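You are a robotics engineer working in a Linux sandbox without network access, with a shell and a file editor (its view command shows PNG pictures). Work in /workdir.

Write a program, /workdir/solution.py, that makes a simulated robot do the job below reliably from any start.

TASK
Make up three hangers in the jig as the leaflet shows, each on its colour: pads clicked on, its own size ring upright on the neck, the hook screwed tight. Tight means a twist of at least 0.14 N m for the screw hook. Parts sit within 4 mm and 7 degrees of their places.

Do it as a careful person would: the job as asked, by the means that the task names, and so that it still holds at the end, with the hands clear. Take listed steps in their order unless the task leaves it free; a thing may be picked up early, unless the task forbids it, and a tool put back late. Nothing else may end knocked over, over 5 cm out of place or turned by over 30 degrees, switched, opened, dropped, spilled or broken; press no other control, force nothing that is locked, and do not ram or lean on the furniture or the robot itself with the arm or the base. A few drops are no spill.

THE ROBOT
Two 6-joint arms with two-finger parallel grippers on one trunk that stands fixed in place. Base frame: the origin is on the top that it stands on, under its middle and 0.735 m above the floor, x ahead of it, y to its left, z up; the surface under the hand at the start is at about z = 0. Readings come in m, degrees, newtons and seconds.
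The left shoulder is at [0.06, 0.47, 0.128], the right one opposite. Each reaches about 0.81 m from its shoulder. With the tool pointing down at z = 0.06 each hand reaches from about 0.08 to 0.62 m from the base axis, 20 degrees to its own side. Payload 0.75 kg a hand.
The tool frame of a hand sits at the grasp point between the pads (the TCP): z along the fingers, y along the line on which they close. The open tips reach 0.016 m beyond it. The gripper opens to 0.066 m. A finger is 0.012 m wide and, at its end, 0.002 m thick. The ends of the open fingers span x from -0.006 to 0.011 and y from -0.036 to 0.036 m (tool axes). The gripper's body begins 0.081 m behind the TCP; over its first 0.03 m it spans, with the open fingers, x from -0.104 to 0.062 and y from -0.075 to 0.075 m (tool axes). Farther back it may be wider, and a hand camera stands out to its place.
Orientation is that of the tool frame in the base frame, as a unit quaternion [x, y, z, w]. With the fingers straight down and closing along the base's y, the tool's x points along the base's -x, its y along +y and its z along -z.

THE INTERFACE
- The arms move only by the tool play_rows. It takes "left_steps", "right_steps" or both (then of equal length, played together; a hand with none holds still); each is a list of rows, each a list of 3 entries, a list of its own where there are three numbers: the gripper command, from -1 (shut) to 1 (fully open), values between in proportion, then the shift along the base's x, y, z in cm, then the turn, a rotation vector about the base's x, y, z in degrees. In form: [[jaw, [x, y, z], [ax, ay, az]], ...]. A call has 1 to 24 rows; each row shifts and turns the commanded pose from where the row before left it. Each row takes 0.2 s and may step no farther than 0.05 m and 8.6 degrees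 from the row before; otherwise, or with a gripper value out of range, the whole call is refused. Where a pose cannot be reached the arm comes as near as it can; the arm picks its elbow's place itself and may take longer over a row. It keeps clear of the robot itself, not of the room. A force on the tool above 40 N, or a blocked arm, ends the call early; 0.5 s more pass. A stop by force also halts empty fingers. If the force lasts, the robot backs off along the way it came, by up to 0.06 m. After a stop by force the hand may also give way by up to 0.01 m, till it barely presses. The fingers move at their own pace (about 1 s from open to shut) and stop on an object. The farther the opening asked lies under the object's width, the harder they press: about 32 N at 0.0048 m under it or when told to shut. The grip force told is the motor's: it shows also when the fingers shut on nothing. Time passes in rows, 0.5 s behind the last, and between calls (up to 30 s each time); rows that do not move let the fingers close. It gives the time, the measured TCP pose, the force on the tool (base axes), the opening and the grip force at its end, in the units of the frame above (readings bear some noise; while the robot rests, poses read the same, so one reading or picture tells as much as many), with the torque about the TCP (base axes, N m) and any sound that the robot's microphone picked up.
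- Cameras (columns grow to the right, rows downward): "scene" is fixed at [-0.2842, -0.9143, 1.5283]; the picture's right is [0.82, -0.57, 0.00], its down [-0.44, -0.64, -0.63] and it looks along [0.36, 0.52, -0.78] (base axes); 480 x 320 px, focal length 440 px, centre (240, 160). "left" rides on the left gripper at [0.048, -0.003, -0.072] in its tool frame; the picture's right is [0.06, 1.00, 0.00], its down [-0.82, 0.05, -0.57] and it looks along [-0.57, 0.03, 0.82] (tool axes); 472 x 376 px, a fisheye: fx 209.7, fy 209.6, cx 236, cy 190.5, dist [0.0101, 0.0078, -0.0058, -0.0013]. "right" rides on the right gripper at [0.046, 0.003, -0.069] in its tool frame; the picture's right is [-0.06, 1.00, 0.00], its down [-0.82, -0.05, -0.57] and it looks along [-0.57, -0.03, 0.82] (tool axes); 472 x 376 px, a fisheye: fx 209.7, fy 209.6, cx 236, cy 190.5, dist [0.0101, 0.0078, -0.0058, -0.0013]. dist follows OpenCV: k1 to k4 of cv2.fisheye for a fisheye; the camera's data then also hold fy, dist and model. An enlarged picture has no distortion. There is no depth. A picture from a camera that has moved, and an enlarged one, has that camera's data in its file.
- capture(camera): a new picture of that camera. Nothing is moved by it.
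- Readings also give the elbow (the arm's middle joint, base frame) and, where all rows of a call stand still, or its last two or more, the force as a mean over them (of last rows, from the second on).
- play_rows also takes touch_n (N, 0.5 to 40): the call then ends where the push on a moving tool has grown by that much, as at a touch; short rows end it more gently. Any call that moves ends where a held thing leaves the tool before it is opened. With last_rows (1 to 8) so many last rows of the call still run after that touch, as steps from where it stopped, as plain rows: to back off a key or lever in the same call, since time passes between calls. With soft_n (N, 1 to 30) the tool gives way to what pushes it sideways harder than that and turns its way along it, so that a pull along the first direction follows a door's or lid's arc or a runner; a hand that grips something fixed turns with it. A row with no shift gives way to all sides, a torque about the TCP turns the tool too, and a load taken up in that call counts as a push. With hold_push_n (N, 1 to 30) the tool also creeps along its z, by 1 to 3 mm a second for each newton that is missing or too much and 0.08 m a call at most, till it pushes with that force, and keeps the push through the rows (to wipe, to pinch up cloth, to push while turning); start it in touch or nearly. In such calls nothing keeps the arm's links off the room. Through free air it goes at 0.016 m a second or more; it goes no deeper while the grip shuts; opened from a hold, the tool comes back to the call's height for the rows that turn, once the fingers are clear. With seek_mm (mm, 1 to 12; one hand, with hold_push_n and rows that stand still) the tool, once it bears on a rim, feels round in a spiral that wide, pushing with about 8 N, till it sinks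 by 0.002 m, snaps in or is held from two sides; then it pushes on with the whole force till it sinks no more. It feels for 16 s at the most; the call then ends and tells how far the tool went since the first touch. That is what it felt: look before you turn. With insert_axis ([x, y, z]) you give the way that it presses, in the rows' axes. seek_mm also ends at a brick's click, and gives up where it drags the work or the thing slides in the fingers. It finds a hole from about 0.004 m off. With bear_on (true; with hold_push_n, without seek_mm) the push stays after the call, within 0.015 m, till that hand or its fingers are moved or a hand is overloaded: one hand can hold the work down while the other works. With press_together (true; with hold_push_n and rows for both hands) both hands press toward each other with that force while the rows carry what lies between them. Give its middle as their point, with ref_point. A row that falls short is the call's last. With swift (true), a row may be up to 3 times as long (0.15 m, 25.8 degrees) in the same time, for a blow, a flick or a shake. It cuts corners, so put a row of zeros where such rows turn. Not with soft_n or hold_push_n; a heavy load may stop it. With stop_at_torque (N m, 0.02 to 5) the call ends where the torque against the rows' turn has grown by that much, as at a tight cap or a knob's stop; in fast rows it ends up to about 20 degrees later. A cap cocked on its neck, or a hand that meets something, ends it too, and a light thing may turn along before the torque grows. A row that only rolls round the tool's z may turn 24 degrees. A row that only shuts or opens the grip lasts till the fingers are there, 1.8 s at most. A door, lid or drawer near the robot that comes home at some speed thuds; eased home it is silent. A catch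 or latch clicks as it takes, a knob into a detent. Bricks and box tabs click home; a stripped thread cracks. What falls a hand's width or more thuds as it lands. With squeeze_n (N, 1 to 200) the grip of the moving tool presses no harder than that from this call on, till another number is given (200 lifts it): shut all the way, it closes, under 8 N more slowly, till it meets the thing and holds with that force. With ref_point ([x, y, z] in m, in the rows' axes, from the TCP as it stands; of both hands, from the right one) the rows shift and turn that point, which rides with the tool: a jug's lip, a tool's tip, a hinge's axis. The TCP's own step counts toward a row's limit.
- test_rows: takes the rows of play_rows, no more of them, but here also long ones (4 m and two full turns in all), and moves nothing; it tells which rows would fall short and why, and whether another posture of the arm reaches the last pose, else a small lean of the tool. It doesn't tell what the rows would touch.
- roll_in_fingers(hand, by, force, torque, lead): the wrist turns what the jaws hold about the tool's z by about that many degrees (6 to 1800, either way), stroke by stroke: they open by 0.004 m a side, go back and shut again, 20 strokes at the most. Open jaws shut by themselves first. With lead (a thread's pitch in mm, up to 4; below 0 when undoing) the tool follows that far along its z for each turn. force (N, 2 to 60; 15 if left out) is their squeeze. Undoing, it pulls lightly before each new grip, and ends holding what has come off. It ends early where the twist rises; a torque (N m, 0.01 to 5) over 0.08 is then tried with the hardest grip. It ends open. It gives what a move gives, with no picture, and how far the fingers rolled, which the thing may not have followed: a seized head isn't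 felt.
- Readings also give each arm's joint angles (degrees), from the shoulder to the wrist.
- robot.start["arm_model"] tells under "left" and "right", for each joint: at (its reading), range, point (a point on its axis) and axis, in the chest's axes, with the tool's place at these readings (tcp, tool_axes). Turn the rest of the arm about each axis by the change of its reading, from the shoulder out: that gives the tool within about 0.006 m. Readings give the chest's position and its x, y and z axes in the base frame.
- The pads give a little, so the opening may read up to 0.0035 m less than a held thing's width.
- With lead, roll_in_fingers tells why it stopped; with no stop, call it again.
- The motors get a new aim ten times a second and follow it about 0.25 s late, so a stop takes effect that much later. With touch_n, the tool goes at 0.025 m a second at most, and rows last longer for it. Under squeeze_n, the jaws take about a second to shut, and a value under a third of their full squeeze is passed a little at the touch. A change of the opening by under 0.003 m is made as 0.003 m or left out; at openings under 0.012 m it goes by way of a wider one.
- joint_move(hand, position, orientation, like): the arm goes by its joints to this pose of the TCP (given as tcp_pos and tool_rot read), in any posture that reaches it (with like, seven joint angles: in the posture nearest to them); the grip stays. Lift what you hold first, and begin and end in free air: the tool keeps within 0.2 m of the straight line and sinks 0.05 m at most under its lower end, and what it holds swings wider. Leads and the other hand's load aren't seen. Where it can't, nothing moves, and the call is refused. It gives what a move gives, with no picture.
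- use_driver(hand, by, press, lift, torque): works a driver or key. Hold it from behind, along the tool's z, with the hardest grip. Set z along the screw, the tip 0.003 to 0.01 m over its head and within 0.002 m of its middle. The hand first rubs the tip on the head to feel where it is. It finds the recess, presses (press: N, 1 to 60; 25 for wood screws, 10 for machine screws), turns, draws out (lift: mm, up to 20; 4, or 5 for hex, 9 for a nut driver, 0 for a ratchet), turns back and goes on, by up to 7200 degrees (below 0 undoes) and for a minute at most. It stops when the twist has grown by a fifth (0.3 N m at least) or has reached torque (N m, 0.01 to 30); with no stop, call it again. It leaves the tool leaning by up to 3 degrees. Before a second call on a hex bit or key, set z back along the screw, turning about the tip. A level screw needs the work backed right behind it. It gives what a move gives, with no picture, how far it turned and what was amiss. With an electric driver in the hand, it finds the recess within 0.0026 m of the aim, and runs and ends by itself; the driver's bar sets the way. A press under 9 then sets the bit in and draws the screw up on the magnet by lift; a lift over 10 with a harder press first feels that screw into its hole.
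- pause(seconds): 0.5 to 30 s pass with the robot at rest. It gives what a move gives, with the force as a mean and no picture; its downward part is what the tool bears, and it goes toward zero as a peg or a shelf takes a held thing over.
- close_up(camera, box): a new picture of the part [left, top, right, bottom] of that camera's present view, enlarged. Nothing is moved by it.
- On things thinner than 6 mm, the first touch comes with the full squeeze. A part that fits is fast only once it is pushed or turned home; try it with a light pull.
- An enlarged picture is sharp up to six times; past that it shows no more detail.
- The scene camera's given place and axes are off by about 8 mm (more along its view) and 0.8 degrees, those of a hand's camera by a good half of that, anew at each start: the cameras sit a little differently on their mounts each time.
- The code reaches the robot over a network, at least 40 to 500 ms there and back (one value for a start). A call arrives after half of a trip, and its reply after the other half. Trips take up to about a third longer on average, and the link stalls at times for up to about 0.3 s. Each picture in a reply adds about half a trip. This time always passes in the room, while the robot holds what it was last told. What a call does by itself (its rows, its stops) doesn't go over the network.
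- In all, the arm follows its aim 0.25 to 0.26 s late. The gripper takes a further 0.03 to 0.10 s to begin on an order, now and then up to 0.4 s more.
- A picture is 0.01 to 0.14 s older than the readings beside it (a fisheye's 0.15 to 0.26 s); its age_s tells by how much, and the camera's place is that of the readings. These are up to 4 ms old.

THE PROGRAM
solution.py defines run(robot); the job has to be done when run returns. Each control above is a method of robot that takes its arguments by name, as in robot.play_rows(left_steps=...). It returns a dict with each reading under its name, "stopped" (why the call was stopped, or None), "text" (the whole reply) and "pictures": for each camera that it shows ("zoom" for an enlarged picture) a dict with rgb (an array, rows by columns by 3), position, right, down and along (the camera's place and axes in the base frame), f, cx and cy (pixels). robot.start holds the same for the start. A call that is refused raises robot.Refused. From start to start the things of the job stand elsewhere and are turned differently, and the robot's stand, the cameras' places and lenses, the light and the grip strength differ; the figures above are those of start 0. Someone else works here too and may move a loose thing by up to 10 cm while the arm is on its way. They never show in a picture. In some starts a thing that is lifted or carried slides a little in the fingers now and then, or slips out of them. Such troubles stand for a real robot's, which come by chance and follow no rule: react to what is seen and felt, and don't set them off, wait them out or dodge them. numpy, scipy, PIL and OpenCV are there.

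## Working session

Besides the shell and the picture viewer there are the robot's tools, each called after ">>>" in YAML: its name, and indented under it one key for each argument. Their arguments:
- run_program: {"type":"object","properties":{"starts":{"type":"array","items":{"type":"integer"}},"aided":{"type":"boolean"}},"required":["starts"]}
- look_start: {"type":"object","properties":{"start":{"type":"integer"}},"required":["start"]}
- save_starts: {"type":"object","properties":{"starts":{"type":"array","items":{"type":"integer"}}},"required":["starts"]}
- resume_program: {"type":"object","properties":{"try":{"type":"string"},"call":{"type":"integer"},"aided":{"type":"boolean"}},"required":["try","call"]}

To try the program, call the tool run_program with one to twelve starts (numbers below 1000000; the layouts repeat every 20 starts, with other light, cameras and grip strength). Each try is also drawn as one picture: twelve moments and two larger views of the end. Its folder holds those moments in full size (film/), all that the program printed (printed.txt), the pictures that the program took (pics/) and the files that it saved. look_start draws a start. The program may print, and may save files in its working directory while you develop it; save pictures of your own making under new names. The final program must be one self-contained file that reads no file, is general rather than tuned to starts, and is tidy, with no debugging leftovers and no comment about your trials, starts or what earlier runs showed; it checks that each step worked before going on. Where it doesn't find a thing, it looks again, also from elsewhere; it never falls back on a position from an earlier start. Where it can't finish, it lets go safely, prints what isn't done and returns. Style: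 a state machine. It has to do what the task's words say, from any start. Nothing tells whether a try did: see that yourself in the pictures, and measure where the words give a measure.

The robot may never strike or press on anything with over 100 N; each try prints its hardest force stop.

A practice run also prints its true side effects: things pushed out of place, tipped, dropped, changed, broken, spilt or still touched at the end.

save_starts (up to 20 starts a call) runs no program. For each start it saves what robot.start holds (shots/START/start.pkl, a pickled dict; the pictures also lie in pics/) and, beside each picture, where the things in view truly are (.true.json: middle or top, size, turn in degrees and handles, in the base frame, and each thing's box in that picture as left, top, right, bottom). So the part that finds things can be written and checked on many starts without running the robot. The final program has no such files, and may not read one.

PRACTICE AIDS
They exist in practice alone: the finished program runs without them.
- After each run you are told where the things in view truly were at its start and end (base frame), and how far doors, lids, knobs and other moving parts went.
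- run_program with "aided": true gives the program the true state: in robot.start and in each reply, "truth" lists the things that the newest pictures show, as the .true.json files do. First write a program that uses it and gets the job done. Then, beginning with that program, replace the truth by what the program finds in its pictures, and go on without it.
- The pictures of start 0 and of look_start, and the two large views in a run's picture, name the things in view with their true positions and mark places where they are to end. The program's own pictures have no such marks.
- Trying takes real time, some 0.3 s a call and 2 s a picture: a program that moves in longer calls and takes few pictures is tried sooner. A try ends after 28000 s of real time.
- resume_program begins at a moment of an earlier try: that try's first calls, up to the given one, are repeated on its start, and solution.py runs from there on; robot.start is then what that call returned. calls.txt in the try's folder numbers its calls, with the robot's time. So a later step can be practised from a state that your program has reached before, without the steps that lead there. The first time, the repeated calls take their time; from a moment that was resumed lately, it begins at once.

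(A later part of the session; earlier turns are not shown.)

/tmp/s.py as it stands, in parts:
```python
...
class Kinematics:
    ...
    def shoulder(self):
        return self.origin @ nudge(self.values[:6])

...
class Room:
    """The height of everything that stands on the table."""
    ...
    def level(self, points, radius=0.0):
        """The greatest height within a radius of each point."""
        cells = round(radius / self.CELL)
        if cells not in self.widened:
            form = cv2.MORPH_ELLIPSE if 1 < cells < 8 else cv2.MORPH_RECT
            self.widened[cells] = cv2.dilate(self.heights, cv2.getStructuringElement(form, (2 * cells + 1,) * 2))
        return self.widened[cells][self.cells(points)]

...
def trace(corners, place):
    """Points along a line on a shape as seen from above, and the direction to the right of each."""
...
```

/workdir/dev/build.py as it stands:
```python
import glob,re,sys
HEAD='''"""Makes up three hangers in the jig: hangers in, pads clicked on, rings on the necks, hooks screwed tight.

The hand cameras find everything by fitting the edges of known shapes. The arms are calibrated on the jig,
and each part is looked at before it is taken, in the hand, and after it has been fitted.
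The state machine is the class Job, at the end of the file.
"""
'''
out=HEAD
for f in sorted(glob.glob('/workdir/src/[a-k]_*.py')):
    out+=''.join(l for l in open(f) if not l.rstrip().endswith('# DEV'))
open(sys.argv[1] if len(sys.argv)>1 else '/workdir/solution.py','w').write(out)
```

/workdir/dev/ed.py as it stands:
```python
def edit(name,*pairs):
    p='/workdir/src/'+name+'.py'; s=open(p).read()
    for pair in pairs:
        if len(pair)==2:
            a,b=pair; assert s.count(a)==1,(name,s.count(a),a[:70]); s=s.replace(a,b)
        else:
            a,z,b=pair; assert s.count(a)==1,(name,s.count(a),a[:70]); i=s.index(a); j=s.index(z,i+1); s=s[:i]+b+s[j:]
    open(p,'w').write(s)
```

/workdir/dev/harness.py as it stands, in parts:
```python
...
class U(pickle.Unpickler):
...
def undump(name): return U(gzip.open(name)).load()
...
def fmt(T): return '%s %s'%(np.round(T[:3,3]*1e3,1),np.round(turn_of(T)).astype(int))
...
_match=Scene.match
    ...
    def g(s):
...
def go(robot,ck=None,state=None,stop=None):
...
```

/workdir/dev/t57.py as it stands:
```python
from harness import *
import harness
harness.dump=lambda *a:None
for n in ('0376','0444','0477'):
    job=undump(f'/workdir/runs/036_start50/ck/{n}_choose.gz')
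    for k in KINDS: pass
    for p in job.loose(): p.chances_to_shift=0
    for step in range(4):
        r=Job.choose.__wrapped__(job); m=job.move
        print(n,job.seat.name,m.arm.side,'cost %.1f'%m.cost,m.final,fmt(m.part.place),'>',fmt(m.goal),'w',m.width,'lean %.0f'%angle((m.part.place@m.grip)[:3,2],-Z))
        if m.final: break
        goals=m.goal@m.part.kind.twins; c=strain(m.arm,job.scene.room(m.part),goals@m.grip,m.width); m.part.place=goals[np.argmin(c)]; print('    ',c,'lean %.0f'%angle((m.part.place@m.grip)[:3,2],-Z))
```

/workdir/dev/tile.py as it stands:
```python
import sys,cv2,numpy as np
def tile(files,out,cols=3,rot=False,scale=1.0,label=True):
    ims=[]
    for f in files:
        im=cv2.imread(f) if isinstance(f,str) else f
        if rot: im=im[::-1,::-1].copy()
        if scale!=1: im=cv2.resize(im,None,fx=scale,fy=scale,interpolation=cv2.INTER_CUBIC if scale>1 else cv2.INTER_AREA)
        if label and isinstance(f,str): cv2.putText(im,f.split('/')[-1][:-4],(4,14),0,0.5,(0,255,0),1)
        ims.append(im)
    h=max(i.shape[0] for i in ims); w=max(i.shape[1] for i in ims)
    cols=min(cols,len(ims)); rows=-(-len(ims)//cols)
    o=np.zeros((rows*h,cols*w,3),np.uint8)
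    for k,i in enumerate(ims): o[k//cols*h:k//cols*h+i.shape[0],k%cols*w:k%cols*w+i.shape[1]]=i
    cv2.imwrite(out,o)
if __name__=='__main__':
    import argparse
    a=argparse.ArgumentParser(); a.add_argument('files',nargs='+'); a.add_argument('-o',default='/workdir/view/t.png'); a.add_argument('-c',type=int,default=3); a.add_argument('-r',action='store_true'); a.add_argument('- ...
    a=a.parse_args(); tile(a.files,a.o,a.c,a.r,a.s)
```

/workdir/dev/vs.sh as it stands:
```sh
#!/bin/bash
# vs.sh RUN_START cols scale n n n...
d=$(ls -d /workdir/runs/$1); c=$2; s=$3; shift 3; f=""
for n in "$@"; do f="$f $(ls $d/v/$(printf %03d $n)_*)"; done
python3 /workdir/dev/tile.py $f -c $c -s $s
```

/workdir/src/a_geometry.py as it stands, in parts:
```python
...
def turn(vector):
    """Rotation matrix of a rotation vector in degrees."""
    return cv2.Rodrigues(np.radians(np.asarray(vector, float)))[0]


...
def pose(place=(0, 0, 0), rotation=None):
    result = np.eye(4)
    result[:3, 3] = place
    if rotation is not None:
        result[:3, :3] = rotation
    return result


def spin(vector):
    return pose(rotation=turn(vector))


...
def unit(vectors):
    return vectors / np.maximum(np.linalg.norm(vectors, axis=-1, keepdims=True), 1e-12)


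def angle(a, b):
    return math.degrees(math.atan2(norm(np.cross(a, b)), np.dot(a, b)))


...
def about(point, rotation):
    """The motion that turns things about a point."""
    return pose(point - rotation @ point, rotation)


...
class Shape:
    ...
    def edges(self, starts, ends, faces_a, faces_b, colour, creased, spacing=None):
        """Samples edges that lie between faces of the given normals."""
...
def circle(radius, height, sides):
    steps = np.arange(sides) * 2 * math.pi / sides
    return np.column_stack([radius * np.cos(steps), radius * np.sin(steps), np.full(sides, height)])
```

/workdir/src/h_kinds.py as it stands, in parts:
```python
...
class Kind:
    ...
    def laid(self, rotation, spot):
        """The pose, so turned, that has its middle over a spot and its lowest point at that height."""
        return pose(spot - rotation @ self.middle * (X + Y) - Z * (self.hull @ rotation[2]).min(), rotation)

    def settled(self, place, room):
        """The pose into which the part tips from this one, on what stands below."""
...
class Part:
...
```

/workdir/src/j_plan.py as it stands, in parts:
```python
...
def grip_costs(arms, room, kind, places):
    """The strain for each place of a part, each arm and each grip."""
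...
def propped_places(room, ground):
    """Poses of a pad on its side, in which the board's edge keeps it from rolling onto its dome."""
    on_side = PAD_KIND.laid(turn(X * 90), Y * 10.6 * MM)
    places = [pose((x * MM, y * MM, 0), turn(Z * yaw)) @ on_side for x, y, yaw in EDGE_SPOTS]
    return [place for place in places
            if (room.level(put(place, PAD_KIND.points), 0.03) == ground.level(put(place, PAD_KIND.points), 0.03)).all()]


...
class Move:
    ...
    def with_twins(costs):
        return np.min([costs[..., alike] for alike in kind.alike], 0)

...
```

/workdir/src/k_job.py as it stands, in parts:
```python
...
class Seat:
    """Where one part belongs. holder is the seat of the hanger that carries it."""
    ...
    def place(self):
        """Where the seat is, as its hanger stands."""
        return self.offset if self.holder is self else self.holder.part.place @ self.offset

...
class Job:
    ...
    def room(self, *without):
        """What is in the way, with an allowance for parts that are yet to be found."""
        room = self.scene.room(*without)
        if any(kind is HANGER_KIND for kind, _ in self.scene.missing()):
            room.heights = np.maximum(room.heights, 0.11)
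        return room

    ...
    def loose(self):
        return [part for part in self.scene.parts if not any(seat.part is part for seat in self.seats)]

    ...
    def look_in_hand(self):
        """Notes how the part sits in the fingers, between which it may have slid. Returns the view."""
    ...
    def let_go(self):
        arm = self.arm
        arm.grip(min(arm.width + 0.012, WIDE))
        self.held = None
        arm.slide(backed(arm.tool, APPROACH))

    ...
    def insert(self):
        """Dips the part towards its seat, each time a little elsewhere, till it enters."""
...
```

```bash
cd /workdir; cut -c1-170 runs/038_start50/trace.txt | head -90
```

```text
376 t551 choose
  > a pad of the yellow hanger right cost 0.4 rest [-222. -200.    0.] [0 0 0] from [  -7. -342.   18.] lean 0 cpu 1
376 t551 approach
    v1 ring ok 0.90/250 at [  -7.9 -341.5   18.7] tilt 0 moved 0.9/2
381 t557 grasp
    v2 ring ok 0.82/199 at [  -8.4 -341.2   54.2] tilt 0 moved 0.3/1
387 t565 carry
390 t571 put_down
    v3 ring ok 0.79/199 at [-224.3 -198.6   36.1] tilt 0 moved 0.2/0
395 t578 choose
  TROUBLE there is no way to fetch the a pad of the yellow hanger
choose: there is no way to fetch the a pad of the yellow hanger
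395 t578 recover
396 t580 survey
    v4 pad ok 1.00/81 at [  41.2 -274.7   24.6] tilt 5 moved 4.1/5
403 t587 choose
403 t587 make_room
403 t587 choose
  > a pad of the yellow hanger right cost 0.4 final from [  41. -275.   25.] lean 5 cpu 0
403 t587 approach
    v5 pad ok 0.97/149 at [  41.2 -274.1   22.4] tilt 179 moved 17.8/179
408 t594 choose
  TROUBLE there is no way to fetch the a pad of the yellow hanger
choose: there is no way to fetch the a pad of the yellow hanger
408 t594 recover
409 t596 survey
    v6 pad ok 1.00/81 at [  40.9 -274.7   24.8] tilt 5 moved 4.3/5
416 t602 choose
416 t602 make_room
416 t602 choose
  > a pad of the yellow hanger right cost 0.4 final from [  41. -275.   25.] lean 5 cpu 0
416 t602 approach
    v7 pad ok 0.92/142 at [  41.1 -274.2   22.5] tilt 179 moved 17.7/179
421 t609 choose
  TROUBLE there is no way to fetch the a pad of the yellow hanger
choose: there is no way to fetch the a pad of the yellow hanger
421 t609 recover
422 t611 survey
    v8 pad ok 1.00/81 at [  41.2 -274.5   24. ] tilt 4 moved 3.4/4
429 t617 choose
429 t617 make_room
429 t617 choose
  > a pad of the yellow hanger right cost 0.5 final from [  41. -274.   24.] lean 4 cpu 0
429 t617 approach
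    v9 pad ok 0.79/82 at [  40.4 -274.4   27.8] tilt 11 moved 4.4/15
434 t624 grasp
    v10 pad NO 0.45/84 at [  39.6 -273.8   61.8] tilt 13 moved 0.1/2
    v11 pad NO 0.41/85 at [  39.6 -273.8   61.8] tilt 13 moved 0.2/2
440 t632 carry
443 t639 insert
    v12 pad NO 0.49/86 at [ -77.4 -113.6   90.3] tilt 6 moved 1.6/6
    v13 pad NO 0.49/80 at [ -78.2 -113.6   90.9] tilt 4 moved 1.1/3
    v14 follow True [-79.5  -0.2  31. ] lean 0.1 0.76
    v15 pad NO 0.52/87 at [ -79.4 -113.2   80. ] tilt 2 moved 0.9/2
    v16 pad NO 0.52/86 at [ -79.3 -113.3   80.6] tilt 3 moved 0.4/3
    v17 follow True [-79.6  -0.5  31. ] lean 0.1 0.77
    v18 pad NO 0.53/87 at [ -79.8 -115.3   80.8] tilt 3 moved 0.5/3
    v19 pad ok 0.56/85 at [ -79.8 -115.3   81. ] tilt 3 moved 0.3/3
    v20 follow True [-79.7  -1.8  31. ] lean 0.0 0.82
    v21 pad NO 0.54/85 at [ -79.5 -115.1   80.7] tilt 3 moved 0.2/3
    v22 pad ok 0.56/85 at [ -79.4 -115.    80.6] tilt 5 moved 0.7/5
    v23 follow True [-79.7  -1.6  31. ] lean 0.1 0.77
  TROUBLE something is in the way of the a pad of the yellow hanger
insert: something is in the way of the a pad of the yellow hanger
463 t658 recover
463 t658 unload
464 t660 carry
468 t669 put_down
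    v24 pad NO 0.42/86 at [  38.7 -249.2   51.3] tilt 2 moved 0.4/2
    v25 pad NO 0.45/82 at [  38.7 -249.2   51.3] tilt 2 moved 0.4/2
473 t676 choose
  > ring of the blue hanger left cost 0.9 final from [-222. -200.    7.] lean 15 cpu 0
STOP 473
Not done: ring of the yellow hanger, hook of the yellow hanger, a pad of the yellow hanger, ring of the red hanger, hook of the red hanger, ring of the blue hanger, hook 
END t676 calls 473 cpu 9 troubles 5
```

```bash
cd /workdir; dev/vs.sh 038_start50 4 0.7 4 5 9 10; cat > dev/t58.py <<'EOF'
from harness import *
import harness,glob
sc=undump('/workdir/runs/036_start50/ck/0376_choose.gz').scene
out=[]
for f in sorted(glob.glob('/workdir/runs/03[68]_*/v/*_pad.jpg')):
    d,n=f.rsplit('/v/',1); view,part,places,a,others,caller=undump(f'{d}/m/{n[:3]}.gz')
    if caller not in('approach','examine'): continue
    sc.parts=others; place=places[0]
    if place[2,2]<0: place=place@about(PAD_KIND.middle,turn(X*180))
    r=[]
    for p in (place,place@about(PAD_KIND.middle,turn(X*180))):
        fit=harness._match(sc,view,Part(PAD_KIND,ANY,p),[p],*a); r.append((round(fit.score,2),fit.count,round(angle(fit.place[:3,2],Z))))
    if max(r)[0]>.56: out.append((r[1][0],d[-11:],n[:3],caller[:3],r))
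out.sort(reverse=True); print(len(out))
for o in out[:45]: print(*o[1:])
EOF
cd dev; python3 t58.py
```

```text
166
038_start50 008 exa [(1.0, 80, 3), (0.98, 125, 177)]
038_start50 006 exa [(0.99, 81, 1), (0.98, 125, 177)]
036_start50 129 exa [(1.0, 80, 7), (0.98, 124, 178)]
036_start50 099 app [(0.82, 92, 13), (0.98, 165, 179)]
038_start50 005 app [(0.68, 100, 9), (0.97, 149, 179)]
036_start57 017 exa [(0.99, 96, 0), (0.97, 93, 172)]
038_start50 004 exa [(1.0, 81, 3), (0.96, 124, 177)]
036_start50 098 exa [(1.0, 80, 4), (0.96, 95, 176)]
036_start45 013 exa [(0.99, 87, 0), (0.96, 92, 171)]
036_start50 116 app [(0.78, 94, 12), (0.94, 181, 179)]
036_start50 115 exa [(1.0, 80, 4), (0.94, 125, 177)]
038_start50 007 app [(0.82, 93, 13), (0.92, 142, 179)]
036_start50 100 app [(0.58, 95, 4), (0.9, 199, 180)]
036_start50 124 app [(0.41, 96, 4), (0.89, 183, 180)]
036_start50 117 app [(0.56, 95, 4), (0.89, 200, 180)]
036_start50 007 exa [(0.91, 92, 0), (0.89, 94, 170)]
036_start50 111 app [(0.36, 96, 1), (0.87, 104, 157)]
038_start50 009 app [(0.79, 82, 11), (0.86, 137, 180)]
036_start50 123 exa [(0.74, 84, 17), (0.85, 121, 179)]
036_start50 110 exa [(0.59, 97, 15), (0.84, 206, 159)]
036_start57 012 exa [(0.98, 92, 0), (0.82, 90, 163)]
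036_start50 012 exa [(1.0, 80, 1), (0.74, 125, 173)]
036_start49 012 exa [(0.93, 88, 0), (0.73, 119, 169)]
036_start44 104 app [(0.98, 82, 1), (0.73, 104, 177)]
036_start42 124 app [(0.98, 82, 0), (0.73, 105, 178)]
036_start49 015 exa [(0.84, 85, 0), (0.72, 90, 166)]
036_start45 103 app [(0.91, 97, 18), (0.72, 117, 163)]
036_start44 090 app [(1.0, 80, 0), (0.69, 116, 171)]
036_start41 111 app [(0.82, 97, 28), (0.68, 105, 150)]
036_start46 014 exa [(0.95, 94, 0), (0.67, 122, 164)]
036_start55 098 app [(0.99, 95, 0), (0.66, 116, 168)]
036_start55 036 app [(0.96, 97, 0), (0.66, 116, 168)]
036_start46 090 app [(0.93, 81, 24), (0.63, 130, 157)]
036_start49 057 app [(0.95, 102, 0), (0.61, 117, 167)]
036_start44 033 app [(1.0, 80, 0), (0.61, 147, 174)]
036_start43 135 app [(0.97, 96, 1), (0.6, 116, 167)]
036_start43 014 exa [(0.9, 96, 1), (0.6, 96, 161)]
036_start41 065 app [(0.81, 101, 0), (0.6, 116, 168)]
036_start43 090 app [(0.97, 96, 1), (0.59, 105, 168)]
036_start43 058 app [(0.77, 98, 0), (0.59, 116, 168)]
036_start45 079 app [(0.94, 81, 26), (0.58, 116, 155)]
036_start43 034 app [(0.99, 82, 1), (0.58, 135, 176)]
036_start42 054 app [(1.0, 81, 22), (0.58, 135, 155)]
036_start41 014 exa [(0.96, 89, 0), (0.58, 154, 166)]
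036_start57 081 app [(1.0, 80, 0), (0.56, 148, 171)]
```

View /workdir/view/t.png

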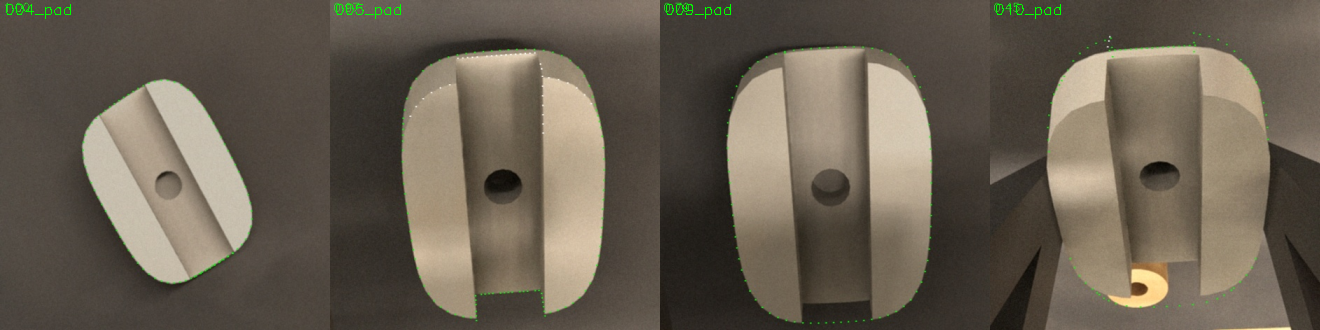

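```bash
cd /workdir/dev; cat > e1.py <<'EOF'
from ed import edit
edit('d_parts',
('''    loops[0, :, 2] = CHANNEL_TOP
''','''    hole = circle(3.3, CHANNEL_TOP - 0.3, 16)
    ahead = np.roll(hole, -1, 0)
    pad.edges(hole, ahead, np.tile(-Z, (16, 1)), unit((hole + ahead) * (X + Y)), DARK, 2, 0.6)
    loops[0, :, 2] = CHANNEL_TOP
'''))
edit('i_find',
('''            fit.rank = fit.score - 0.1 * (loose and kind is PAD_KIND and fit.place[2, 2] < 0.8)''',
'''            fit.rank = fit.score + 0.2 * math.log(fit.count + 1) * (loose and kind is PAD_KIND)'''),
('''        A loose part is expected to be at rest on what stands below, and in its commonest way.
''','''        A loose part is expected to be at rest on what stands below. A pad has the same outline
        either way up, so of its poses the one that accounts for more edges is preferred.
'''))
EOF
python3 e1.py; sed -i 's/out\[:45\]/out[:30]/' t58.py; python3 t58.py; cat > t59.py <<'EOF'
from harness import *
on_side = PAD_KIND.laid(turn(X * 90), Y * 10.6 * MM)
ang=np.round([angle(g[:3,2],-Z) for g in PAD_KIND.grips]).astype(int)
for run in ('036_start50/ck/0376_choose','036_start41/ck/0939_choose'):
    job=undump(f'/workdir/runs/{run}.gz'); room=Room([(s.kind.shapes[s.colour],s.home) for s in job.seats if s.kind in(HANGER_KIND,PAD_KIND)],job.scene.ground)
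    print(run,job.arms[1].kinematics.shoulder[:3,3]*1e3)
    for name,spots in (('rear',[(-165.1,y,90) for y in range(-390,391,30)]),('front',[(165.1,y,-90) for y in (-390,-360,-330,330,360,390)]),('right',[(x,-420.5,180) for x in range(-135,136,30)]),('left',[(x,420.5,0) for x in range(-135,136,30)])):
        o=[]
        for x,y,yaw in spots:
            p=pose((x*MM,y*MM,0),turn(Z*yaw))@on_side; c=grip_costs(job.arms,room,PAD_KIND,p[None])[0].min(0); a=ang[np.isfinite(c)]
            o.append('%d:%s'%(y if name in('rear','front') else x,'%d-%d'%(a.min(),a.max()) if len(a) else '-'))
        print(name,*o)
    for x,y in ((41,-274),(-222,-90),(-60,-230),(0,240),(-222,90)):
        for yaw in (0,45,90,135):
            for flip in (180,0):
                p=PAD_KIND.laid(turn(Z*yaw)@turn(X*flip),np.array([x*MM,y*MM,room.level(np.array([x*MM,y*MM]))])); c=grip_costs(job.arms,room,PAD_KIND,p[None])[0].min(0); a=ang[np.isfinite(c)&(PAD_KIND.widths>.04)]
                print('%d'%(a.min() if flip else a.max()) if len(a) else '-',end='/' if flip else ' ')
        print(x,y)
EOF
python3 t59.py
```

```text
166
038_start50 004 exa [(1.0, 81, 3), (0.97, 117, 180)]
036_start50 129 exa [(1.0, 80, 7), (0.93, 148, 179)]
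036_start50 098 exa [(1.0, 80, 4), (0.93, 182, 179)]
038_start50 008 exa [(1.0, 80, 3), (0.92, 118, 180)]
038_start50 006 exa [(0.99, 81, 1), (0.92, 118, 180)]
038_start50 005 app [(0.68, 100, 9), (0.92, 181, 179)]
036_start50 115 exa [(1.0, 80, 4), (0.92, 182, 179)]
036_start50 124 app [(0.41, 96, 4), (0.89, 183, 180)]
036_start50 117 app [(0.56, 95, 4), (0.89, 229, 180)]
036_start50 100 app [(0.58, 95, 4), (0.89, 230, 180)]
036_start50 099 app [(0.82, 92, 13), (0.89, 209, 179)]
036_start50 123 exa [(0.74, 84, 17), (0.88, 141, 180)]
038_start50 007 app [(0.82, 93, 13), (0.87, 174, 179)]
036_start50 111 app [(0.36, 96, 1), (0.87, 104, 157)]
036_start50 116 app [(0.78, 94, 12), (0.84, 212, 179)]
036_start50 110 exa [(0.59, 97, 15), (0.84, 224, 159)]
038_start50 009 app [(0.79, 82, 11), (0.82, 170, 180)]
036_start57 017 exa [(0.99, 96, 0), (0.78, 116, 172)]
036_start45 013 exa [(0.99, 87, 0), (0.77, 114, 171)]
036_start50 007 exa [(0.91, 92, 0), (0.72, 117, 170)]
036_start57 012 exa [(0.98, 92, 0), (0.67, 111, 163)]
036_start50 012 exa [(1.0, 80, 1), (0.63, 147, 173)]
036_start49 012 exa [(0.93, 88, 0), (0.62, 141, 169)]
036_start49 015 exa [(0.84, 85, 0), (0.59, 111, 166)]
036_start46 014 exa [(0.95, 94, 0), (0.57, 143, 164)]
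036_start45 103 app [(0.91, 97, 18), (0.56, 149, 163)]
036_start42 124 app [(0.98, 82, 0), (0.56, 137, 178)]
036_start44 104 app [(0.98, 82, 1), (0.55, 137, 177)]
036_start44 090 app [(1.0, 80, 0), (0.54, 148, 171)]
036_start55 036 app [(0.96, 97, 0), (0.52, 149, 168)]
036_start50/ck/0376_choose [-311.6 -560.6  128.6]
rear -390:45-90 -360:45-105 -330:45-150 -300:45-150 -270:45-150 -240:45-150 -210:45-135 -180:60-105 -150:75-105 -120:75-105 -90:75-105 -60:75-105 -30:90-105 0:90-105 30:90-135 60:75-150 90:75-150 120:75-150 150:75-150 180:60-105 210:45-90 240:45-90 270:45-75 300:60-75 330:60-60 360:60-60 390:60-60
front -390:45-105 -360:45-105 -330:45-90 330:60-105 360:60-105 390:60-105
right -135:45-90 -105:45-105 -75:45-105 -45:45-105 -15:45-105 15:45-105 45:45-105 75:45-105 105:45-105 135:45-105
left -135:105-120 -105:45-120 -75:45-120 -45:45-120 -15:45-120 15:45-120 45:45-120 75:45-120 105:45-120 135:45-120
135/45 135/45 135/45 150/30 41 -274
150/30 135/45 150/30 150/30 -222 -90
135/45 135/45 135/45 150/30 -60 -230
135/45 150/30 135/45 135/45 0 240
135/45 150/30 135/45 135/45 -222 90
036_start41/ck/0939_choose [-305.6 -509.1  126.1]
rear -390:60-75 -360:45-90 -330:45-90 -300:45-120 -270:45-150 -240:45-150 -210:45-150 -180:60-150 -150:75-135 -120:75-105 -90:75-105 -60:75-105 -30:90-105 0:90-105 30:90-105 60:75-120 90:75-135 120:75-150 150:75-150 180:60-150 210:45-150 240:45-105 270:45-90 300:45-75 330:45-75 360:60-75 390:60-60
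front -390:60-105 -360:45-105 -330:45-105 330:60-105 360:60-105 390:60-105
right -135:45-75 -105:45-105 -75:45-105 -45:45-105 -15:45-105 15:45-105 45:45-105 75:45-105 105:45-105 135:45-105
left -135:45-45 -105:45-120 -75:45-120 -45:45-120 -15:45-120 15:45-120 45:45-120 75:45-120 105:45-120 135:45-120
135/45 135/45 135/45 150/30 41 -274
150/30 135/45 150/30 150/30 -222 -90
135/45 135/45 135/45 165/15 -60 -230
135/45 150/30 135/45 135/45 0 240
150/30 135/45 150/30 135/45 -222 90
```

```bash
cd /workdir/dev; cat > e1.py <<'EOF'
from ed import edit
edit('i_find',('0.2 * math.log(fit.count + 1)','0.3 * math.log(fit.count + 1)'))
edit('j_plan',
('EDGE_SPOTS = [*','\n\ndef strain',''),
('''    on_side = PAD_KIND.laid(''','''def rest_places''','''    places = [PAD_KIND.laid(turn(Z * 90) @ turn(X * 90), np.array([-BOARD[0] - 10.6, y, 0]) * MM)
              for y in range(-330, 271, 30)]
    return [place for place in places
            if (room.level(put(place, PAD_KIND.points), 0.012) == ground.level(put(place, PAD_KIND.points), 0.012)).all()]


'''))
edit('k_job',('Seat(f"a pad of the {name}"','Seat(f"{\'left\' if end > 0 else \'right\'} pad of the {name}"'))
EOF
python3 e1.py; sed -n 1,16p ../src/j_plan.py; python3 t57.py
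```

```text
from i_find import *  # DEV


# ---------------------------------------------------------------------------------------------
# Choosing an arm and a grip, and a place to set a part down where one grip will not do
# ---------------------------------------------------------------------------------------------

APPROACH = 0.035
REGRIP = 4.0
REST_SPOTS = np.array([(-222, 0), (-222, -90), (-222, 90), (-60, -230), (40, -250), (-90, -330), (0, 240), (10, -350),
                       (-222, -200), (0, 330), (-225, 200), (-235, -300)]) * MM


def strain(arm, room, tools, width):
    """How ill each tool pose suits the arm for taking or leaving a thing that wide; inf where it cannot."""
    flat = tools.reshape(-1, 4, 4)
0376 a pad of the yellow hanger right cost 0.4 False [  -7.4 -342.    10.7] [ 0  0 -2] > [-222. -200.    0.] [0 0 0] w 0.027 lean 0
     [0.2 0.2 0.2 0.2 0.2 0.2 0.2 2.2 0.2 0.2 0.2 0.3 0.5 inf inf 0.7 0.3 0.2 0.2 0.2 0.2 0.2 0.2 0.2] lean 0Traceback (most recent call last):
  File "/workdir/dev/t57.py", line 9, in <module>
    r=Job.choose.__wrapped__(job); m=job.move
  File "/workdir/src/k_job.py", line 281, in choose
    self.move = plan_move(self.arms, self.scene, parts, goals) or self.clearing(parts)
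                                                                  ~~~~~~~~~~~~~^^^^^^^
  File "/workdir/src/k_job.py", line 293, in clearing
    raise Trouble(f"there is no way to fetch the {self.seat.name}")
f_arm.Trouble: there is no way to fetch the a pad of the yellow hanger
```

>>> resume_program:
  try: "036_start50"
  call: 376

```text
start 50: the program ran to its end; ended at 621 s after 59 calls; force stops 0; side effects: none; picture: runs/039_start50/film.png
truly, at the start (base frame, m): yellow hanger middle [0.351, 0.39, 0.055], turned 178.0 degrees; yellow size ring middle [0.496, -0.308, 0.019], turned -71.0 degrees; red hanger middle [0.356, 0.515, 0.051], turned 156.0 degrees; red size ring middle [0.313, -0.221, 0.019], turned 145.0 degrees; blue hanger middle [0.37, 0.305, 0.055], turned 0.0 degrees; blue size ring middle [0.362, -0.252, 0.019], turned 89.0 degrees; screw hook middle [0.193, -0.219, 0.013], turned -118.0 degrees; shoulder pad middle [0.221, -0.347, 0.017], turned -24.0 degrees; shoulder pad middle [0.21, 0.055, 0.022], turned 8.0 degrees; screw hook middle [0.352, -0.335, 0.013], turned 6.0 degrees; shoulder pad middle [0.521, 0.006, 0.022], turned -71.0 degrees; shoulder pad middle [0.209, -0.038, 0.022], turned -144.0 degrees; screw hook middle [0.296, -0.128, 0.018], turned -51.0 degrees; shoulder pad middle [0.468, -0.103, 0.022], turned -163.0 degrees; shoulder pad middle [0.241, -0.143, 0.022], turned -87.0 degrees; hanger jig middle [0.37, 0.09, 0.027], turned -90.0 degrees
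truly, at the end (base frame, m): yellow hanger middle [0.291, 0.089, 0.075], turned 90.0 degrees; yellow size ring middle [0.496, -0.308, 0.019], turned -71.0 degrees; red hanger middle [0.371, 0.09, 0.075], turned 90.0 degrees; red size ring middle [0.313, -0.221, 0.019], turned 145.0 degrees; blue hanger middle [0.451, 0.091, 0.075], turned 90.0 degrees; blue size ring middle [0.148, -0.108, 0.008], turned 105.0 degrees; screw hook middle [0.193, -0.219, 0.013], turned -118.0 degrees; shoulder pad middle [0.411, -0.184, 0.022], turned 1.0 degrees; shoulder pad middle [0.45, 0.205, 0.059], turned 90.0 degrees; screw hook middle [0.352, -0.335, 0.013], turned 6.0 degrees; shoulder pad middle [0.371, 0.204, 0.059], turned 90.0 degrees; shoulder pad middle [0.291, 0.203, 0.059], turned 90.0 degrees; screw hook middle [0.296, -0.126, 0.018], turned -48.0 degrees; shoulder pad middle [0.371, -0.024, 0.059], turned -90.0 degrees; shoulder pad middle [0.451, -0.023, 0.059], turned 90.0 degrees; hanger jig middle [0.371, 0.09, 0.027], turned -90.0 degrees
```

```bash
cd /workdir; cut -c1-170 runs/039_start50/trace.txt | head -90
```

```text
376 t551 choose
  > a pad of the yellow hanger right cost 0.4 rest [-222. -200.    0.] [0 0 0] from [  -7. -342.   18.] lean 0 cpu 1
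376 t551 approach
    v1 ring ok 0.91/251 at [  -7.9 -341.6   18.5] tilt 0 moved 0.8/2
381 t557 grasp
    v2 ring ok 0.84/200 at [  -8.6 -341.3   54.1] tilt 0 moved 0.4/1
387 t565 carry
390 t571 put_down
    v3 ring ok 0.83/198 at [-223.8 -198.8   35.3] tilt 1 moved 0.1/1
395 t578 choose
  TROUBLE there is no way to fetch the a pad of the yellow hanger
choose: there is no way to fetch the a pad of the yellow hanger
395 t578 recover
396 t580 survey
    v4 pad ok 0.93/118 at [  41.1 -274.6   22.1] tilt 180 moved 21.4/180
403 t587 choose
403 t587 make_room
403 t587 choose
  TROUBLE there is no way to fetch the a pad of the yellow hanger
choose: there is no way to fetch the a pad of the yellow hanger
403 t587 recover
404 t590 survey
    v5 pad ok 0.97/118 at [  41.2 -274.4   22.1] tilt 180 moved 21.4/180
411 t595 choose
411 t595 make_room
411 t595 choose
  TROUBLE there is no way to fetch the a pad of the yellow hanger
choose: there is no way to fetch the a pad of the yellow hanger
411 t595 recover
412 t598 survey
    v6 pad ok 0.93/119 at [  41.2 -274.4   22.1] tilt 180 moved 21.4/180
419 t603 choose
419 t603 make_room
419 t603 choose
  TROUBLE there is no way to fetch the a pad of the yellow hanger
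choose: there is no way to fetch the a pad of the yellow hanger
419 t603 recover
420 t606 survey
    v7 pad ok 0.97/118 at [  40.9 -274.4   22.1] tilt 180 moved 21.4/180
427 t611 choose
427 t611 make_room
427 t611 choose
  TROUBLE there is no way to fetch the a pad of the yellow hanger
choose: there is no way to fetch the a pad of the yellow hanger
427 t611 recover
428 t615 survey
    v8 pad ok 0.97/118 at [  41.1 -274.4   22. ] tilt 180 moved 21.3/180
435 t619 choose
435 t619 make_room
435 t619 choose
  > ring of the blue hanger left cost 0.9 final from [-222. -200.    7.] lean 15 cpu 0
STOP 435
Not done: ring of the yellow hanger, hook of the yellow hanger, a pad of the yellow hanger, ring of the red hanger, hook of the red hanger, ring of the blue hanger, hook 
END t619 calls 435 cpu 7 troubles 6
```

```bash
cd /workdir/dev; cat > e1.py <<'EOF'
from ed import edit
edit('j_plan',
('''(0, 330), (-225, 200), (-235, -300)]) * MM
''','''(0, 330), (-225, 200), (-235, -300)]) * MM
PROPS = [*(((-BOARD[0] - 10.6, y, 0), 90) for y in range(-330, 271, 30)),
         *(((end * 95.3, y, BOARD_TOP), end * 90) for end in (-1, 1) for y in RACK)]
'''),
('''    """Poses of a pad on its side, in which''','''    return [place for place in places''','''    """Poses of a pad on its side, in which the board's edge or the rack keeps it from rolling onto its dome."""
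    places = [PAD_KIND.laid(turn(Z * yaw) @ turn(X * 90), np.multiply(spot, MM)) for spot, yaw in PROPS]
'''),
('kind.rests[:1 if kind is PAD_KIND else 2]','kind.rests[:2]'),
("span = 360 // len(kind.twins) if rest[2, 2] > 0.99 else 360","span = 360 // len(kind.twins) if abs(rest[2, 2]) > 0.99 else 360"))
edit('h_kinds',('[(0, 0, 0), (90, 0, 0), (180, 0, 0), (0, 90, 0)]','[(0, 0, 0), (180, 0, 0), (90, 0, 0), (0, 90, 0)]'),
('as rotation vectors; the commonest come first.','as rotation vectors; the first two are steady.'))
edit('c_models',('PLATE_TOP = 31.0\n','RACK = [215.3, 277.6, 339.9]\nPLATE_TOP = 31.0\n'),('y = 277.6 + 62.3 * k','y = RACK[k + 1]'))
EOF
python3 e1.py; sed -i 's/range(4)/range(6)/' t57.py; python3 t57.py
```

```text
0376 a pad of the yellow hanger right cost 0.4 False [  -7.4 -342.    10.7] [ 0  0 -2] > [-222. -200.    0.] [0 0 0] w 0.027 lean 0
     [0.2 0.2 0.2 0.2 0.2 0.2 0.2 2.2 0.2 0.2 0.2 0.3 0.5 inf inf 0.7 0.3 0.2 0.2 0.2 0.2 0.2 0.2 0.2] lean 0Traceback (most recent call last):
  File "/workdir/dev/t57.py", line 9, in <module>
    r=Job.choose.__wrapped__(job); m=job.move
  File "/workdir/src/k_job.py", line 281, in choose
    self.move = plan_move(self.arms, self.scene, parts, goals) or self.clearing(parts)
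                                                                  ~~~~~~~~~~~~~^^^^^^^
  File "/workdir/src/k_job.py", line 293, in clearing
    raise Trouble(f"there is no way to fetch the {self.seat.name}")
f_arm.Trouble: there is no way to fetch the a pad of the yellow hanger
```

```bash
cd /workdir/dev; cat > t59.py <<'EOF'
from harness import *
ang=np.round([angle(g[:3,2],-Z) for g in PAD_KIND.grips]).astype(int)
job=undump(f'/workdir/runs/036_start50/ck/0376_choose.gz')
pad=[p for p in job.loose() if p.kind is PAD_KIND][0]; room=job.scene.room(pad)
print([(p.kind.name,np.round(p.centre*1e3)) for p in job.loose()])
def show(p):
    c=grip_costs(job.arms,room,PAD_KIND,p[None])[0]
    print(fmt(p),[[(w,ang[np.isfinite(ci)&s].min(),ang[np.isfinite(ci)&s].max()) for w,s in (('y',PAD_KIND.widths<.04),('x',PAD_KIND.widths>.04)) if (np.isfinite(ci)&s).any()] for ci in c])
np.set_printoptions(legacy='1.25')
show(pad.place)
for p in propped_places(job.scene.room(),job.scene.ground): show(p)
EOF
python3 t59.py
```

```text
[('ring', array([ 126., -399.,   18.])), ('ring', array([ -58., -312.,   18.])), ('ring', array([  -7., -342.,   18.])), ('hook', array([ -68., -212.,   18.])), ('hook', array([-171., -312.,   15.])), ('hook', array([ -18., -417.,   15.])), ('pad', array([  41., -274.,   23.]))]
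[  41.1 -274.    33.2] [180   1   0] [[], [('y', 120, 180), ('x', 135, 180)]]
[-185.7 -240.    17. ] [69 69 69] [[], [('x', 45, 150)]]
[-185.7 -210.    17. ] [69 69 69] [[], [('x', 45, 135)]]
[-185.7 -180.    17. ] [69 69 69] [[('x', 90, 105)], [('x', 45, 105)]]
[-185.7 -150.    17. ] [69 69 69] [[('x', 60, 105)], [('x', 60, 105)]]
[-185.7 -120.    17. ] [69 69 69] [[('x', 60, 105)], [('x', 60, 105)]]
[-185.7  -90.    17. ] [69 69 69] [[('x', 75, 105)], [('x', 75, 105)]]
[-185.7  -60.    17. ] [69 69 69] [[('x', 75, 105)], [('x', 75, 105)]]
[-185.7  -30.    17. ] [69 69 69] [[('x', 90, 105)], [('x', 90, 105)]]
[-185.7    0.    17. ] [69 69 69] [[('x', 90, 105)], [('x', 90, 105)]]
[-185.7   30.    17. ] [69 69 69] [[('x', 90, 135)], []]
[-185.7   60.    17. ] [69 69 69] [[('x', 75, 150)], []]
[-185.7   90.    17. ] [69 69 69] [[('x', 75, 150)], []]
[-185.7  120.    17. ] [69 69 69] [[('x', 75, 150)], []]
[-185.7  150.    17. ] [69 69 69] [[('x', 75, 150)], []]
[-185.7  180.    17. ] [69 69 69] [[('x', 60, 105)], []]
[-185.7  210.    17. ] [69 69 69] [[('x', 45, 90)], []]
[-185.7  240.    17. ] [69 69 69] [[('x', 45, 90)], []]
[-185.7  270.    17. ] [69 69 69] [[('x', 45, 75)], []]
[-85.3 215.3  28. ] [ 69 -69 -69] [[('x', 75, 135)], []]
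[-85.3 277.6  28. ] [ 69 -69 -69] [[('x', 90, 150)], []]
[-85.3 339.9  28. ] [ 69 -69 -69] [[('x', 90, 135)], []]
[ 85.3 215.3  28. ] [69 69 69] [[('x', 60, 135)], []]
[ 85.3 277.6  28. ] [69 69 69] [[('x', 60, 135)], []]
[ 85.3 339.9  28. ] [69 69 69] [[('x', 60, 120)], []]
```

```bash
cd /workdir/dev; cat > e1.py <<'EOF'
from ed import edit
edit('j_plan',
('''    """Poses in which a part can be left on free and level spots."""''','''    """Poses in which a part can be left on free and level spots. A pad may be left to tip onto its feet."""'''),
('for rest in kind.rests[:2]:','for rest in kind.rests[:2] + [spin(X * 30)] * (kind is PAD_KIND):'),
('''        stops = values = with_twins(retakes)
''','''        aslant = (np.abs(np.abs(rests[:, 2, 2]) - 0.87) < 0.05)[:, None, None]
        stops = values = with_twins(retakes) + REGRIP * aslant
'''))
edit('k_job',('''        part.place = self.move.goal
        self.let_go()''','''        part.place = part.kind.settled(self.move.goal, self.scene.ground)
        self.let_go()'''))
EOF
python3 e1.py; sed -i 's/m.part.place=goals\[np.argmin(c)\];/m.part.place=m.part.kind.settled(goals[np.argmin(c)],job.scene.ground);/' t57.py; time python3 t57.py
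```

```text
0376 a pad of the yellow hanger right cost 26.0 False [  41.1 -274.    33.2] [180   1   0] > [-185.7 -210.    17. ] [69 69 69] w 0.045 lean 45
     [ 2. inf] lean 19
0376 a pad of the yellow hanger right cost 17.2 False [-184.7 -209.8   20.2] [89 87 54] > [  44.3 -252.5   18.9] [  18  -31 -117] w 0.045 lean 41
     [2.3 inf] lean 75
0376 a pad of the yellow hanger right cost 0.4 True [  40.  -250.    10.8] [   0    0 -121] > [ -79.5 -114.4   48. ] [  0   0 -90] w 0.033600000000000005 lean 0
0444 a pad of the yellow hanger right cost 26.1 False [  58.7 -258.6   33.2] [155  90   1] > [-185.7 -210.    17. ] [69 69 69] w 0.045 lean 46
     [inf  2.] lean 25
0444 a pad of the yellow hanger right cost 18.4 False [-185.  -210.3   20.6] [-79  87 -52] > [  35.7 -247.5   18.9] [27 16 59] w 0.045 lean 37
     [inf 1.9] lean 75
0444 a pad of the yellow hanger right cost 0.4 True [  40.  -250.    10.8] [   0    0 -121] > [ -79.5 -114.4   48. ] [  0   0 -90] w 0.033600000000000005 lean 0
0477 a pad of the yellow hanger right cost 26.3 False [-243.2 -209.7   21. ] [ -90 -156   -1] > [-185.7 -210.    17. ] [69 69 69] w 0.045 lean 45
     [inf  2.] lean 25
0477 a pad of the yellow hanger right cost 18.4 False [-185.  -210.3   20.6] [-79  87 -52] > [  35.7 -247.5   18.9] [27 16 59] w 0.045 lean 37
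     [inf 1.9] lean 75
0477 ring of the blue hanger right cost 4.7 True [  -7.4 -342.    10.7] [ 0  0 -2] > [ 80.1   0.7 103.3] [ 0  0 90] w 0.027 lean 45
real	0m3.440s
user	0m3.530s
sys	0m0.108s
```

```bash
cd /workdir/dev; cat > e1.py <<'EOF'
from ed import edit
edit('k_job',('''        part.place = part.kind.settled(self.move.goal, self.scene.ground)
''','''        part.place = self.move.goal
'''))
EOF
python3 e1.py
```

```text
(no output)
```

>>> resume_program:
  try: "036_start50"
  call: 376

```text
start 50: the program ran to its end; ended at 684 s after 95 calls; force stops 0; side effects: none; picture: runs/040_start50/film.png
truly, at the start (base frame, m): yellow hanger middle [0.351, 0.39, 0.055], turned 178.0 degrees; yellow size ring middle [0.496, -0.308, 0.019], turned -71.0 degrees; red hanger middle [0.356, 0.515, 0.051], turned 156.0 degrees; red size ring middle [0.313, -0.221, 0.019], turned 145.0 degrees; blue hanger middle [0.37, 0.305, 0.055], turned 0.0 degrees; blue size ring middle [0.362, -0.252, 0.019], turned 89.0 degrees; screw hook middle [0.193, -0.219, 0.013], turned -118.0 degrees; shoulder pad middle [0.221, -0.347, 0.017], turned -24.0 degrees; shoulder pad middle [0.21, 0.055, 0.022], turned 8.0 degrees; screw hook middle [0.352, -0.335, 0.013], turned 6.0 degrees; shoulder pad middle [0.521, 0.006, 0.022], turned -71.0 degrees; shoulder pad middle [0.209, -0.038, 0.022], turned -144.0 degrees; screw hook middle [0.296, -0.128, 0.018], turned -51.0 degrees; shoulder pad middle [0.468, -0.103, 0.022], turned -163.0 degrees; shoulder pad middle [0.241, -0.143, 0.022], turned -87.0 degrees; hanger jig middle [0.37, 0.09, 0.027], turned -90.0 degrees
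truly, at the end (base frame, m): yellow hanger middle [0.291, 0.09, 0.075], turned 90.0 degrees; yellow size ring middle [0.496, -0.308, 0.019], turned -71.0 degrees; red hanger middle [0.371, 0.09, 0.075], turned 90.0 degrees; red size ring middle [0.313, -0.221, 0.019], turned 145.0 degrees; blue hanger middle [0.451, 0.091, 0.075], turned 90.0 degrees; blue size ring middle [0.362, -0.252, 0.019], turned 89.0 degrees; screw hook middle [0.193, -0.219, 0.013], turned -118.0 degrees; shoulder pad middle [0.292, -0.024, 0.059], turned 90.0 degrees; shoulder pad middle [0.451, 0.205, 0.059], turned 90.0 degrees; screw hook middle [0.352, -0.335, 0.013], turned 6.0 degrees; shoulder pad middle [0.371, 0.204, 0.059], turned 90.0 degrees; shoulder pad middle [0.291, 0.204, 0.059], turned 90.0 degrees; screw hook middle [0.296, -0.126, 0.018], turned -48.0 degrees; shoulder pad middle [0.371, -0.024, 0.059], turned -90.0 degrees; shoulder pad middle [0.451, -0.023, 0.059], turned 90.0 degrees; hanger jig middle [0.371, 0.09, 0.027], turned -90.0 degrees
```

```bash
cd /workdir; cut -c1-170 runs/040_start50/trace.txt | head -90
```

```text
376 t551 choose
  > a pad of the yellow hanger right cost 26.0 rest [-185.7 -210.    17. ] [69 69 69] from [  41. -274.   23.] lean 45 cpu 0
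376 t551 approach
    v1 pad ok 0.89/229 at [  40.9 -274.4   22.4] tilt 180 moved 1.0/1
381 t558 grasp
    v2 pad ok 0.89/185 at [  42.8 -275.1   57.3] tilt 180 moved 0.2/0
387 t567 carry
391 t576 put_down
    v3 pad ok 0.86/185 at [-175.6 -212.3   48.1] tilt 90 moved 0.1/0
396 t582 choose
  > a pad of the yellow hanger right cost 15.1 rest [  37.5 -245.7   18.9] [29  8 29] from [-176. -210.   17.] lean 30 cpu 0
396 t582 approach
    v4 pad ok 0.78/72 at [-175.1 -209.9   16.4] tilt 91 moved 0.7/2
401 t589 grasp
    v5 pad ok 0.83/63 at [-174.5 -209.5   53.9] tilt 90 moved 1.3/1
407 t597 carry
410 t604 put_down
    v6 pad ok 0.89/63 at [  39.3 -247.3   57.1] tilt 31 moved 0.4/1
415 t610 choose
  > a pad of the yellow hanger right cost 2.2 final from [  40. -250.   28.] lean 30 cpu 0
415 t610 approach
    v7 pad NO 0.34/168 at [  37.7 -247.6   23.7] tilt 148 moved 15.0/178
420 t617 survey
    v8 pad ok 1.00/80 at [  36.8 -243.5   21. ] tilt 0 moved 1.0/2
427 t626 choose
427 t626 make_room
427 t626 choose
  > a pad of the yellow hanger right cost 0.4 final from [  37. -244.   21.] lean 0 cpu 0
427 t626 approach
    v9 pad ok 0.95/100 at [  36.7 -243.5   21.2] tilt 0 moved 0.3/1
432 t634 grasp
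    v10 pad ok 0.74/85 at [  36.8 -244.3   55.3] tilt 0 moved 0.6/1
    v11 pad ok 0.75/85 at [  36.8 -244.3   55.3] tilt 0 moved 0.6/1
438 t643 carry
441 t649 insert
    v12 pad ok 0.86/86 at [ -80.5 -113.6   87.9] tilt 0 moved 0.1/1
    v13 follow True [-79.4  -0.   31. ] lean 0.2 0.75
    peck [0.3 1.5 7.4] [-0.3, 1.7, 14.8] 0.033
    v14 pad ok 0.86/85 at [ -79.9 -113.8   79.2] tilt 0 moved 0.1/0
    v15 follow True [-79.6  -0.8  31. ] lean 0.2 0.75
    peck [ 0.3 -0.5  1.3] [1.0, 1.4, 6.3] 0.033
    v16 pad ok 0.88/86 at [ -78.9 -115.3   59.4] tilt 0 moved 0.0/0
    peck [ 0.3 -0.5  1.4] [1.0, 1.4, 6.3] 0.033
    shift [ -78.6 -113.2   53.2] [-0.7, 0.4, 13.4]
456 t666 check
    v17 follow True [-79.5  -0.5  31. ] lean 0.1 0.84
    v18 pad ok 0.96/101 at [ -79.1 -114.6   58.9] tilt 1 moved 0.9/1
458 t666 press
    shift [ -78.6 -115.3   72.3] [1.4, 1.1, 2.2]
    shift [ -78.2 -114.9   70.7] [1.5, 1.3, 13.5]
    shift [ -77.9 -114.6   70.7] [-1.6, -3.4, 17.5]
    ! 467 heard: snap
    shift [ -78.3 -114.5   69.6] [-3.4, -4.0, 22.9]
469 t683 check
    v19 follow True [-79.3  -0.2  31. ] lean 0.2 0.80
    v20 pad ok 0.95/99 at [ -79.  -113.6   58.2] tilt 0 moved 0.6/0
471 t683 choose
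  > ring of the blue hanger right cost 4.8 final from [  -7. -342.   18.] lean 45 cpu 0
STOP 471
Not done: ring of the yellow hanger, hook of the yellow hanger, ring of the red hanger, hook of the red hanger, ring of the blue hanger, hook of the blue hanger
END t683 calls 471 cpu 6 troubles 1
```

```bash
cd /workdir/dev; cat > e1.py <<'EOF'
from ed import edit
edit('j_plan',
('''        aslant = (np.abs(np.abs(rests[:, 2, 2]) - 0.87) < 0.05)[:, None, None]
        stops = values = with_twins(retakes) + REGRIP * aslant
''','''        stops = values = with_twins(retakes) + REGRIP * aslant(rests)[:, None, None]
'''),
('''def propped_places(''','''def aslant(places):
    return np.isclose(places[..., 2, 2], ASLANT[2, 2])


def propped_places('''),
('[spin(X * 30)] * (kind','[ASLANT] * (kind'),
('''PROPS = [''','''ASLANT = spin(X * 30)
PROPS = ['''))
edit('k_job',('''        part.place = self.move.goal
''','''        part.place = part.kind.settled(goal, self.scene.ground) if aslant(goal) else goal
'''),
('''        part, arm = self.move.part, self.arm
        self.look_in_hand()
        tool = self.move.goal @ inv(self.held)
''','''        part, goal, arm = self.move.part, self.move.goal, self.arm
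        self.look_in_hand()
        tool = goal @ inv(self.held)
'''))
EOF
python3 e1.py; python3 build.py; cd ..; wc solution.py; python3 -c "import solution"; cat > dev/stub.sh <<'EOF'
#!/bin/bash
cat > /workdir/solution.py <<'E'
import sys; sys.path.insert(0,'/workdir/dev')
from harness import *
def run(robot): go(robot,stop=lambda job,name:job.troubles>=10 or job.link.robot.n>2400)
E
EOF
cat > dev/tr.sh <<'EOF'
#!/bin/bash
for f in /workdir/runs/$1_*/trace.txt; do echo "== $(echo $f | cut -d/ -f4) $(tail -1 $f) $(grep '^Not done' $f | cut -c1-150)"; awk '/^[0-9]+ t[0-9]+ /{c=$1" "$3} /TROUBLE/{print "  ",c,$0}' $f | sed 's/  TROUBLE//' | head -${2:-10}; done
EOF
chmod +x dev/*.sh
```

```text
  2378  13961 116188 solution.py
```

>>> run_program:
  starts: [60]

```text
start 60: the program ran to its end; ended at 1853 s after 1132 calls; force stops 0; side effects: none; picture: runs/041_start60/film.png
truly, at the start (base frame, m): yellow hanger middle [0.37, 0.367, 0.055], turned 0.0 degrees; yellow size ring middle [0.404, -0.148, 0.019], turned -45.0 degrees; red hanger middle [0.417, 0.445, 0.055], turned 3.0 degrees; red size ring middle [0.187, -0.049, 0.013], turned -85.0 degrees; blue hanger middle [0.37, 0.305, 0.055], turned 0.0 degrees; blue size ring middle [0.363, -0.339, 0.014], turned -43.0 degrees; screw hook middle [0.514, -0.002, 0.017], turned 138.0 degrees; shoulder pad middle [0.429, -0.205, 0.022], turned 100.0 degrees; shoulder pad middle [0.547, -0.182, 0.017], turned 72.0 degrees; screw hook middle [0.54, -0.325, 0.007], turned -13.0 degrees; shoulder pad middle [0.308, -0.177, 0.022], turned -169.0 degrees; shoulder pad middle [0.224, -0.117, 0.022], turned -175.0 degrees; screw hook middle [0.469, -0.295, 0.018], turned -110.0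 degrees; shoulder pad middle [0.245, -0.299, 0.022], turned 39.0 degrees; shoulder pad middle [0.196, 0.014, 0.019], turned 172.0 degrees; hanger jig middle [0.37, 0.09, 0.027], turned -90.0 degrees
truly, at the end (base frame, m): yellow hanger middle [0.291, 0.091, 0.075], turned -90.0 degrees; yellow size ring middle [0.292, 0.091, 0.111], turned 42.0 degrees; red hanger middle [0.371, 0.091, 0.075], turned 90.0 degrees; red size ring middle [0.371, 0.091, 0.111], turned -124.0 degrees; blue hanger middle [0.451, 0.091, 0.075], turned 90.0 degrees; blue size ring middle [0.451, 0.091, 0.111], turned 93.0 degrees; screw hook middle [0.451, 0.091, 0.15], turned 88.0 degrees; shoulder pad middle [0.451, -0.023, 0.059], turned 90.0 degrees; shoulder pad middle [0.291, -0.023, 0.059], turned 90.0 degrees; screw hook middle [0.541, -0.325, 0.007], turned -12.0 degrees; shoulder pad middle [0.291, 0.205, 0.059], turned 90.0 degrees; shoulder pad middle [0.371, 0.205, 0.059], turned 90.0 degrees; screw hook middle [0.371, 0.091, 0.15], turned 88.0 degrees; shoulder pad middle [0.371, -0.023, 0.059], turned -90.0 degrees; shoulder pad middle [0.451, 0.205, 0.059], turned -90.0 degrees; yellow rain smock middle [0.401, -0.585, 0.034], its own corners (two of the hem, then the upper outer ends) [[0.368, -0.594, 0.006], [0.352, -0.61, 0.007], [0.397, -0.695, 0.005], [0.321, -0.495, 0.005]], the middle of its top edge [0.539, -0.62, 0.005], 25% lying open
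choose: there is no way to fetch the hook of the yellow hanger
grasp: the hook is not in the fingers
choose: there is no way to fetch the hook of the yellow hanger
carry: the grip does not suit the goal
choose: there is no way to fetch the hook of the yellow hanger
Not done: hook of the yellow hanger
```

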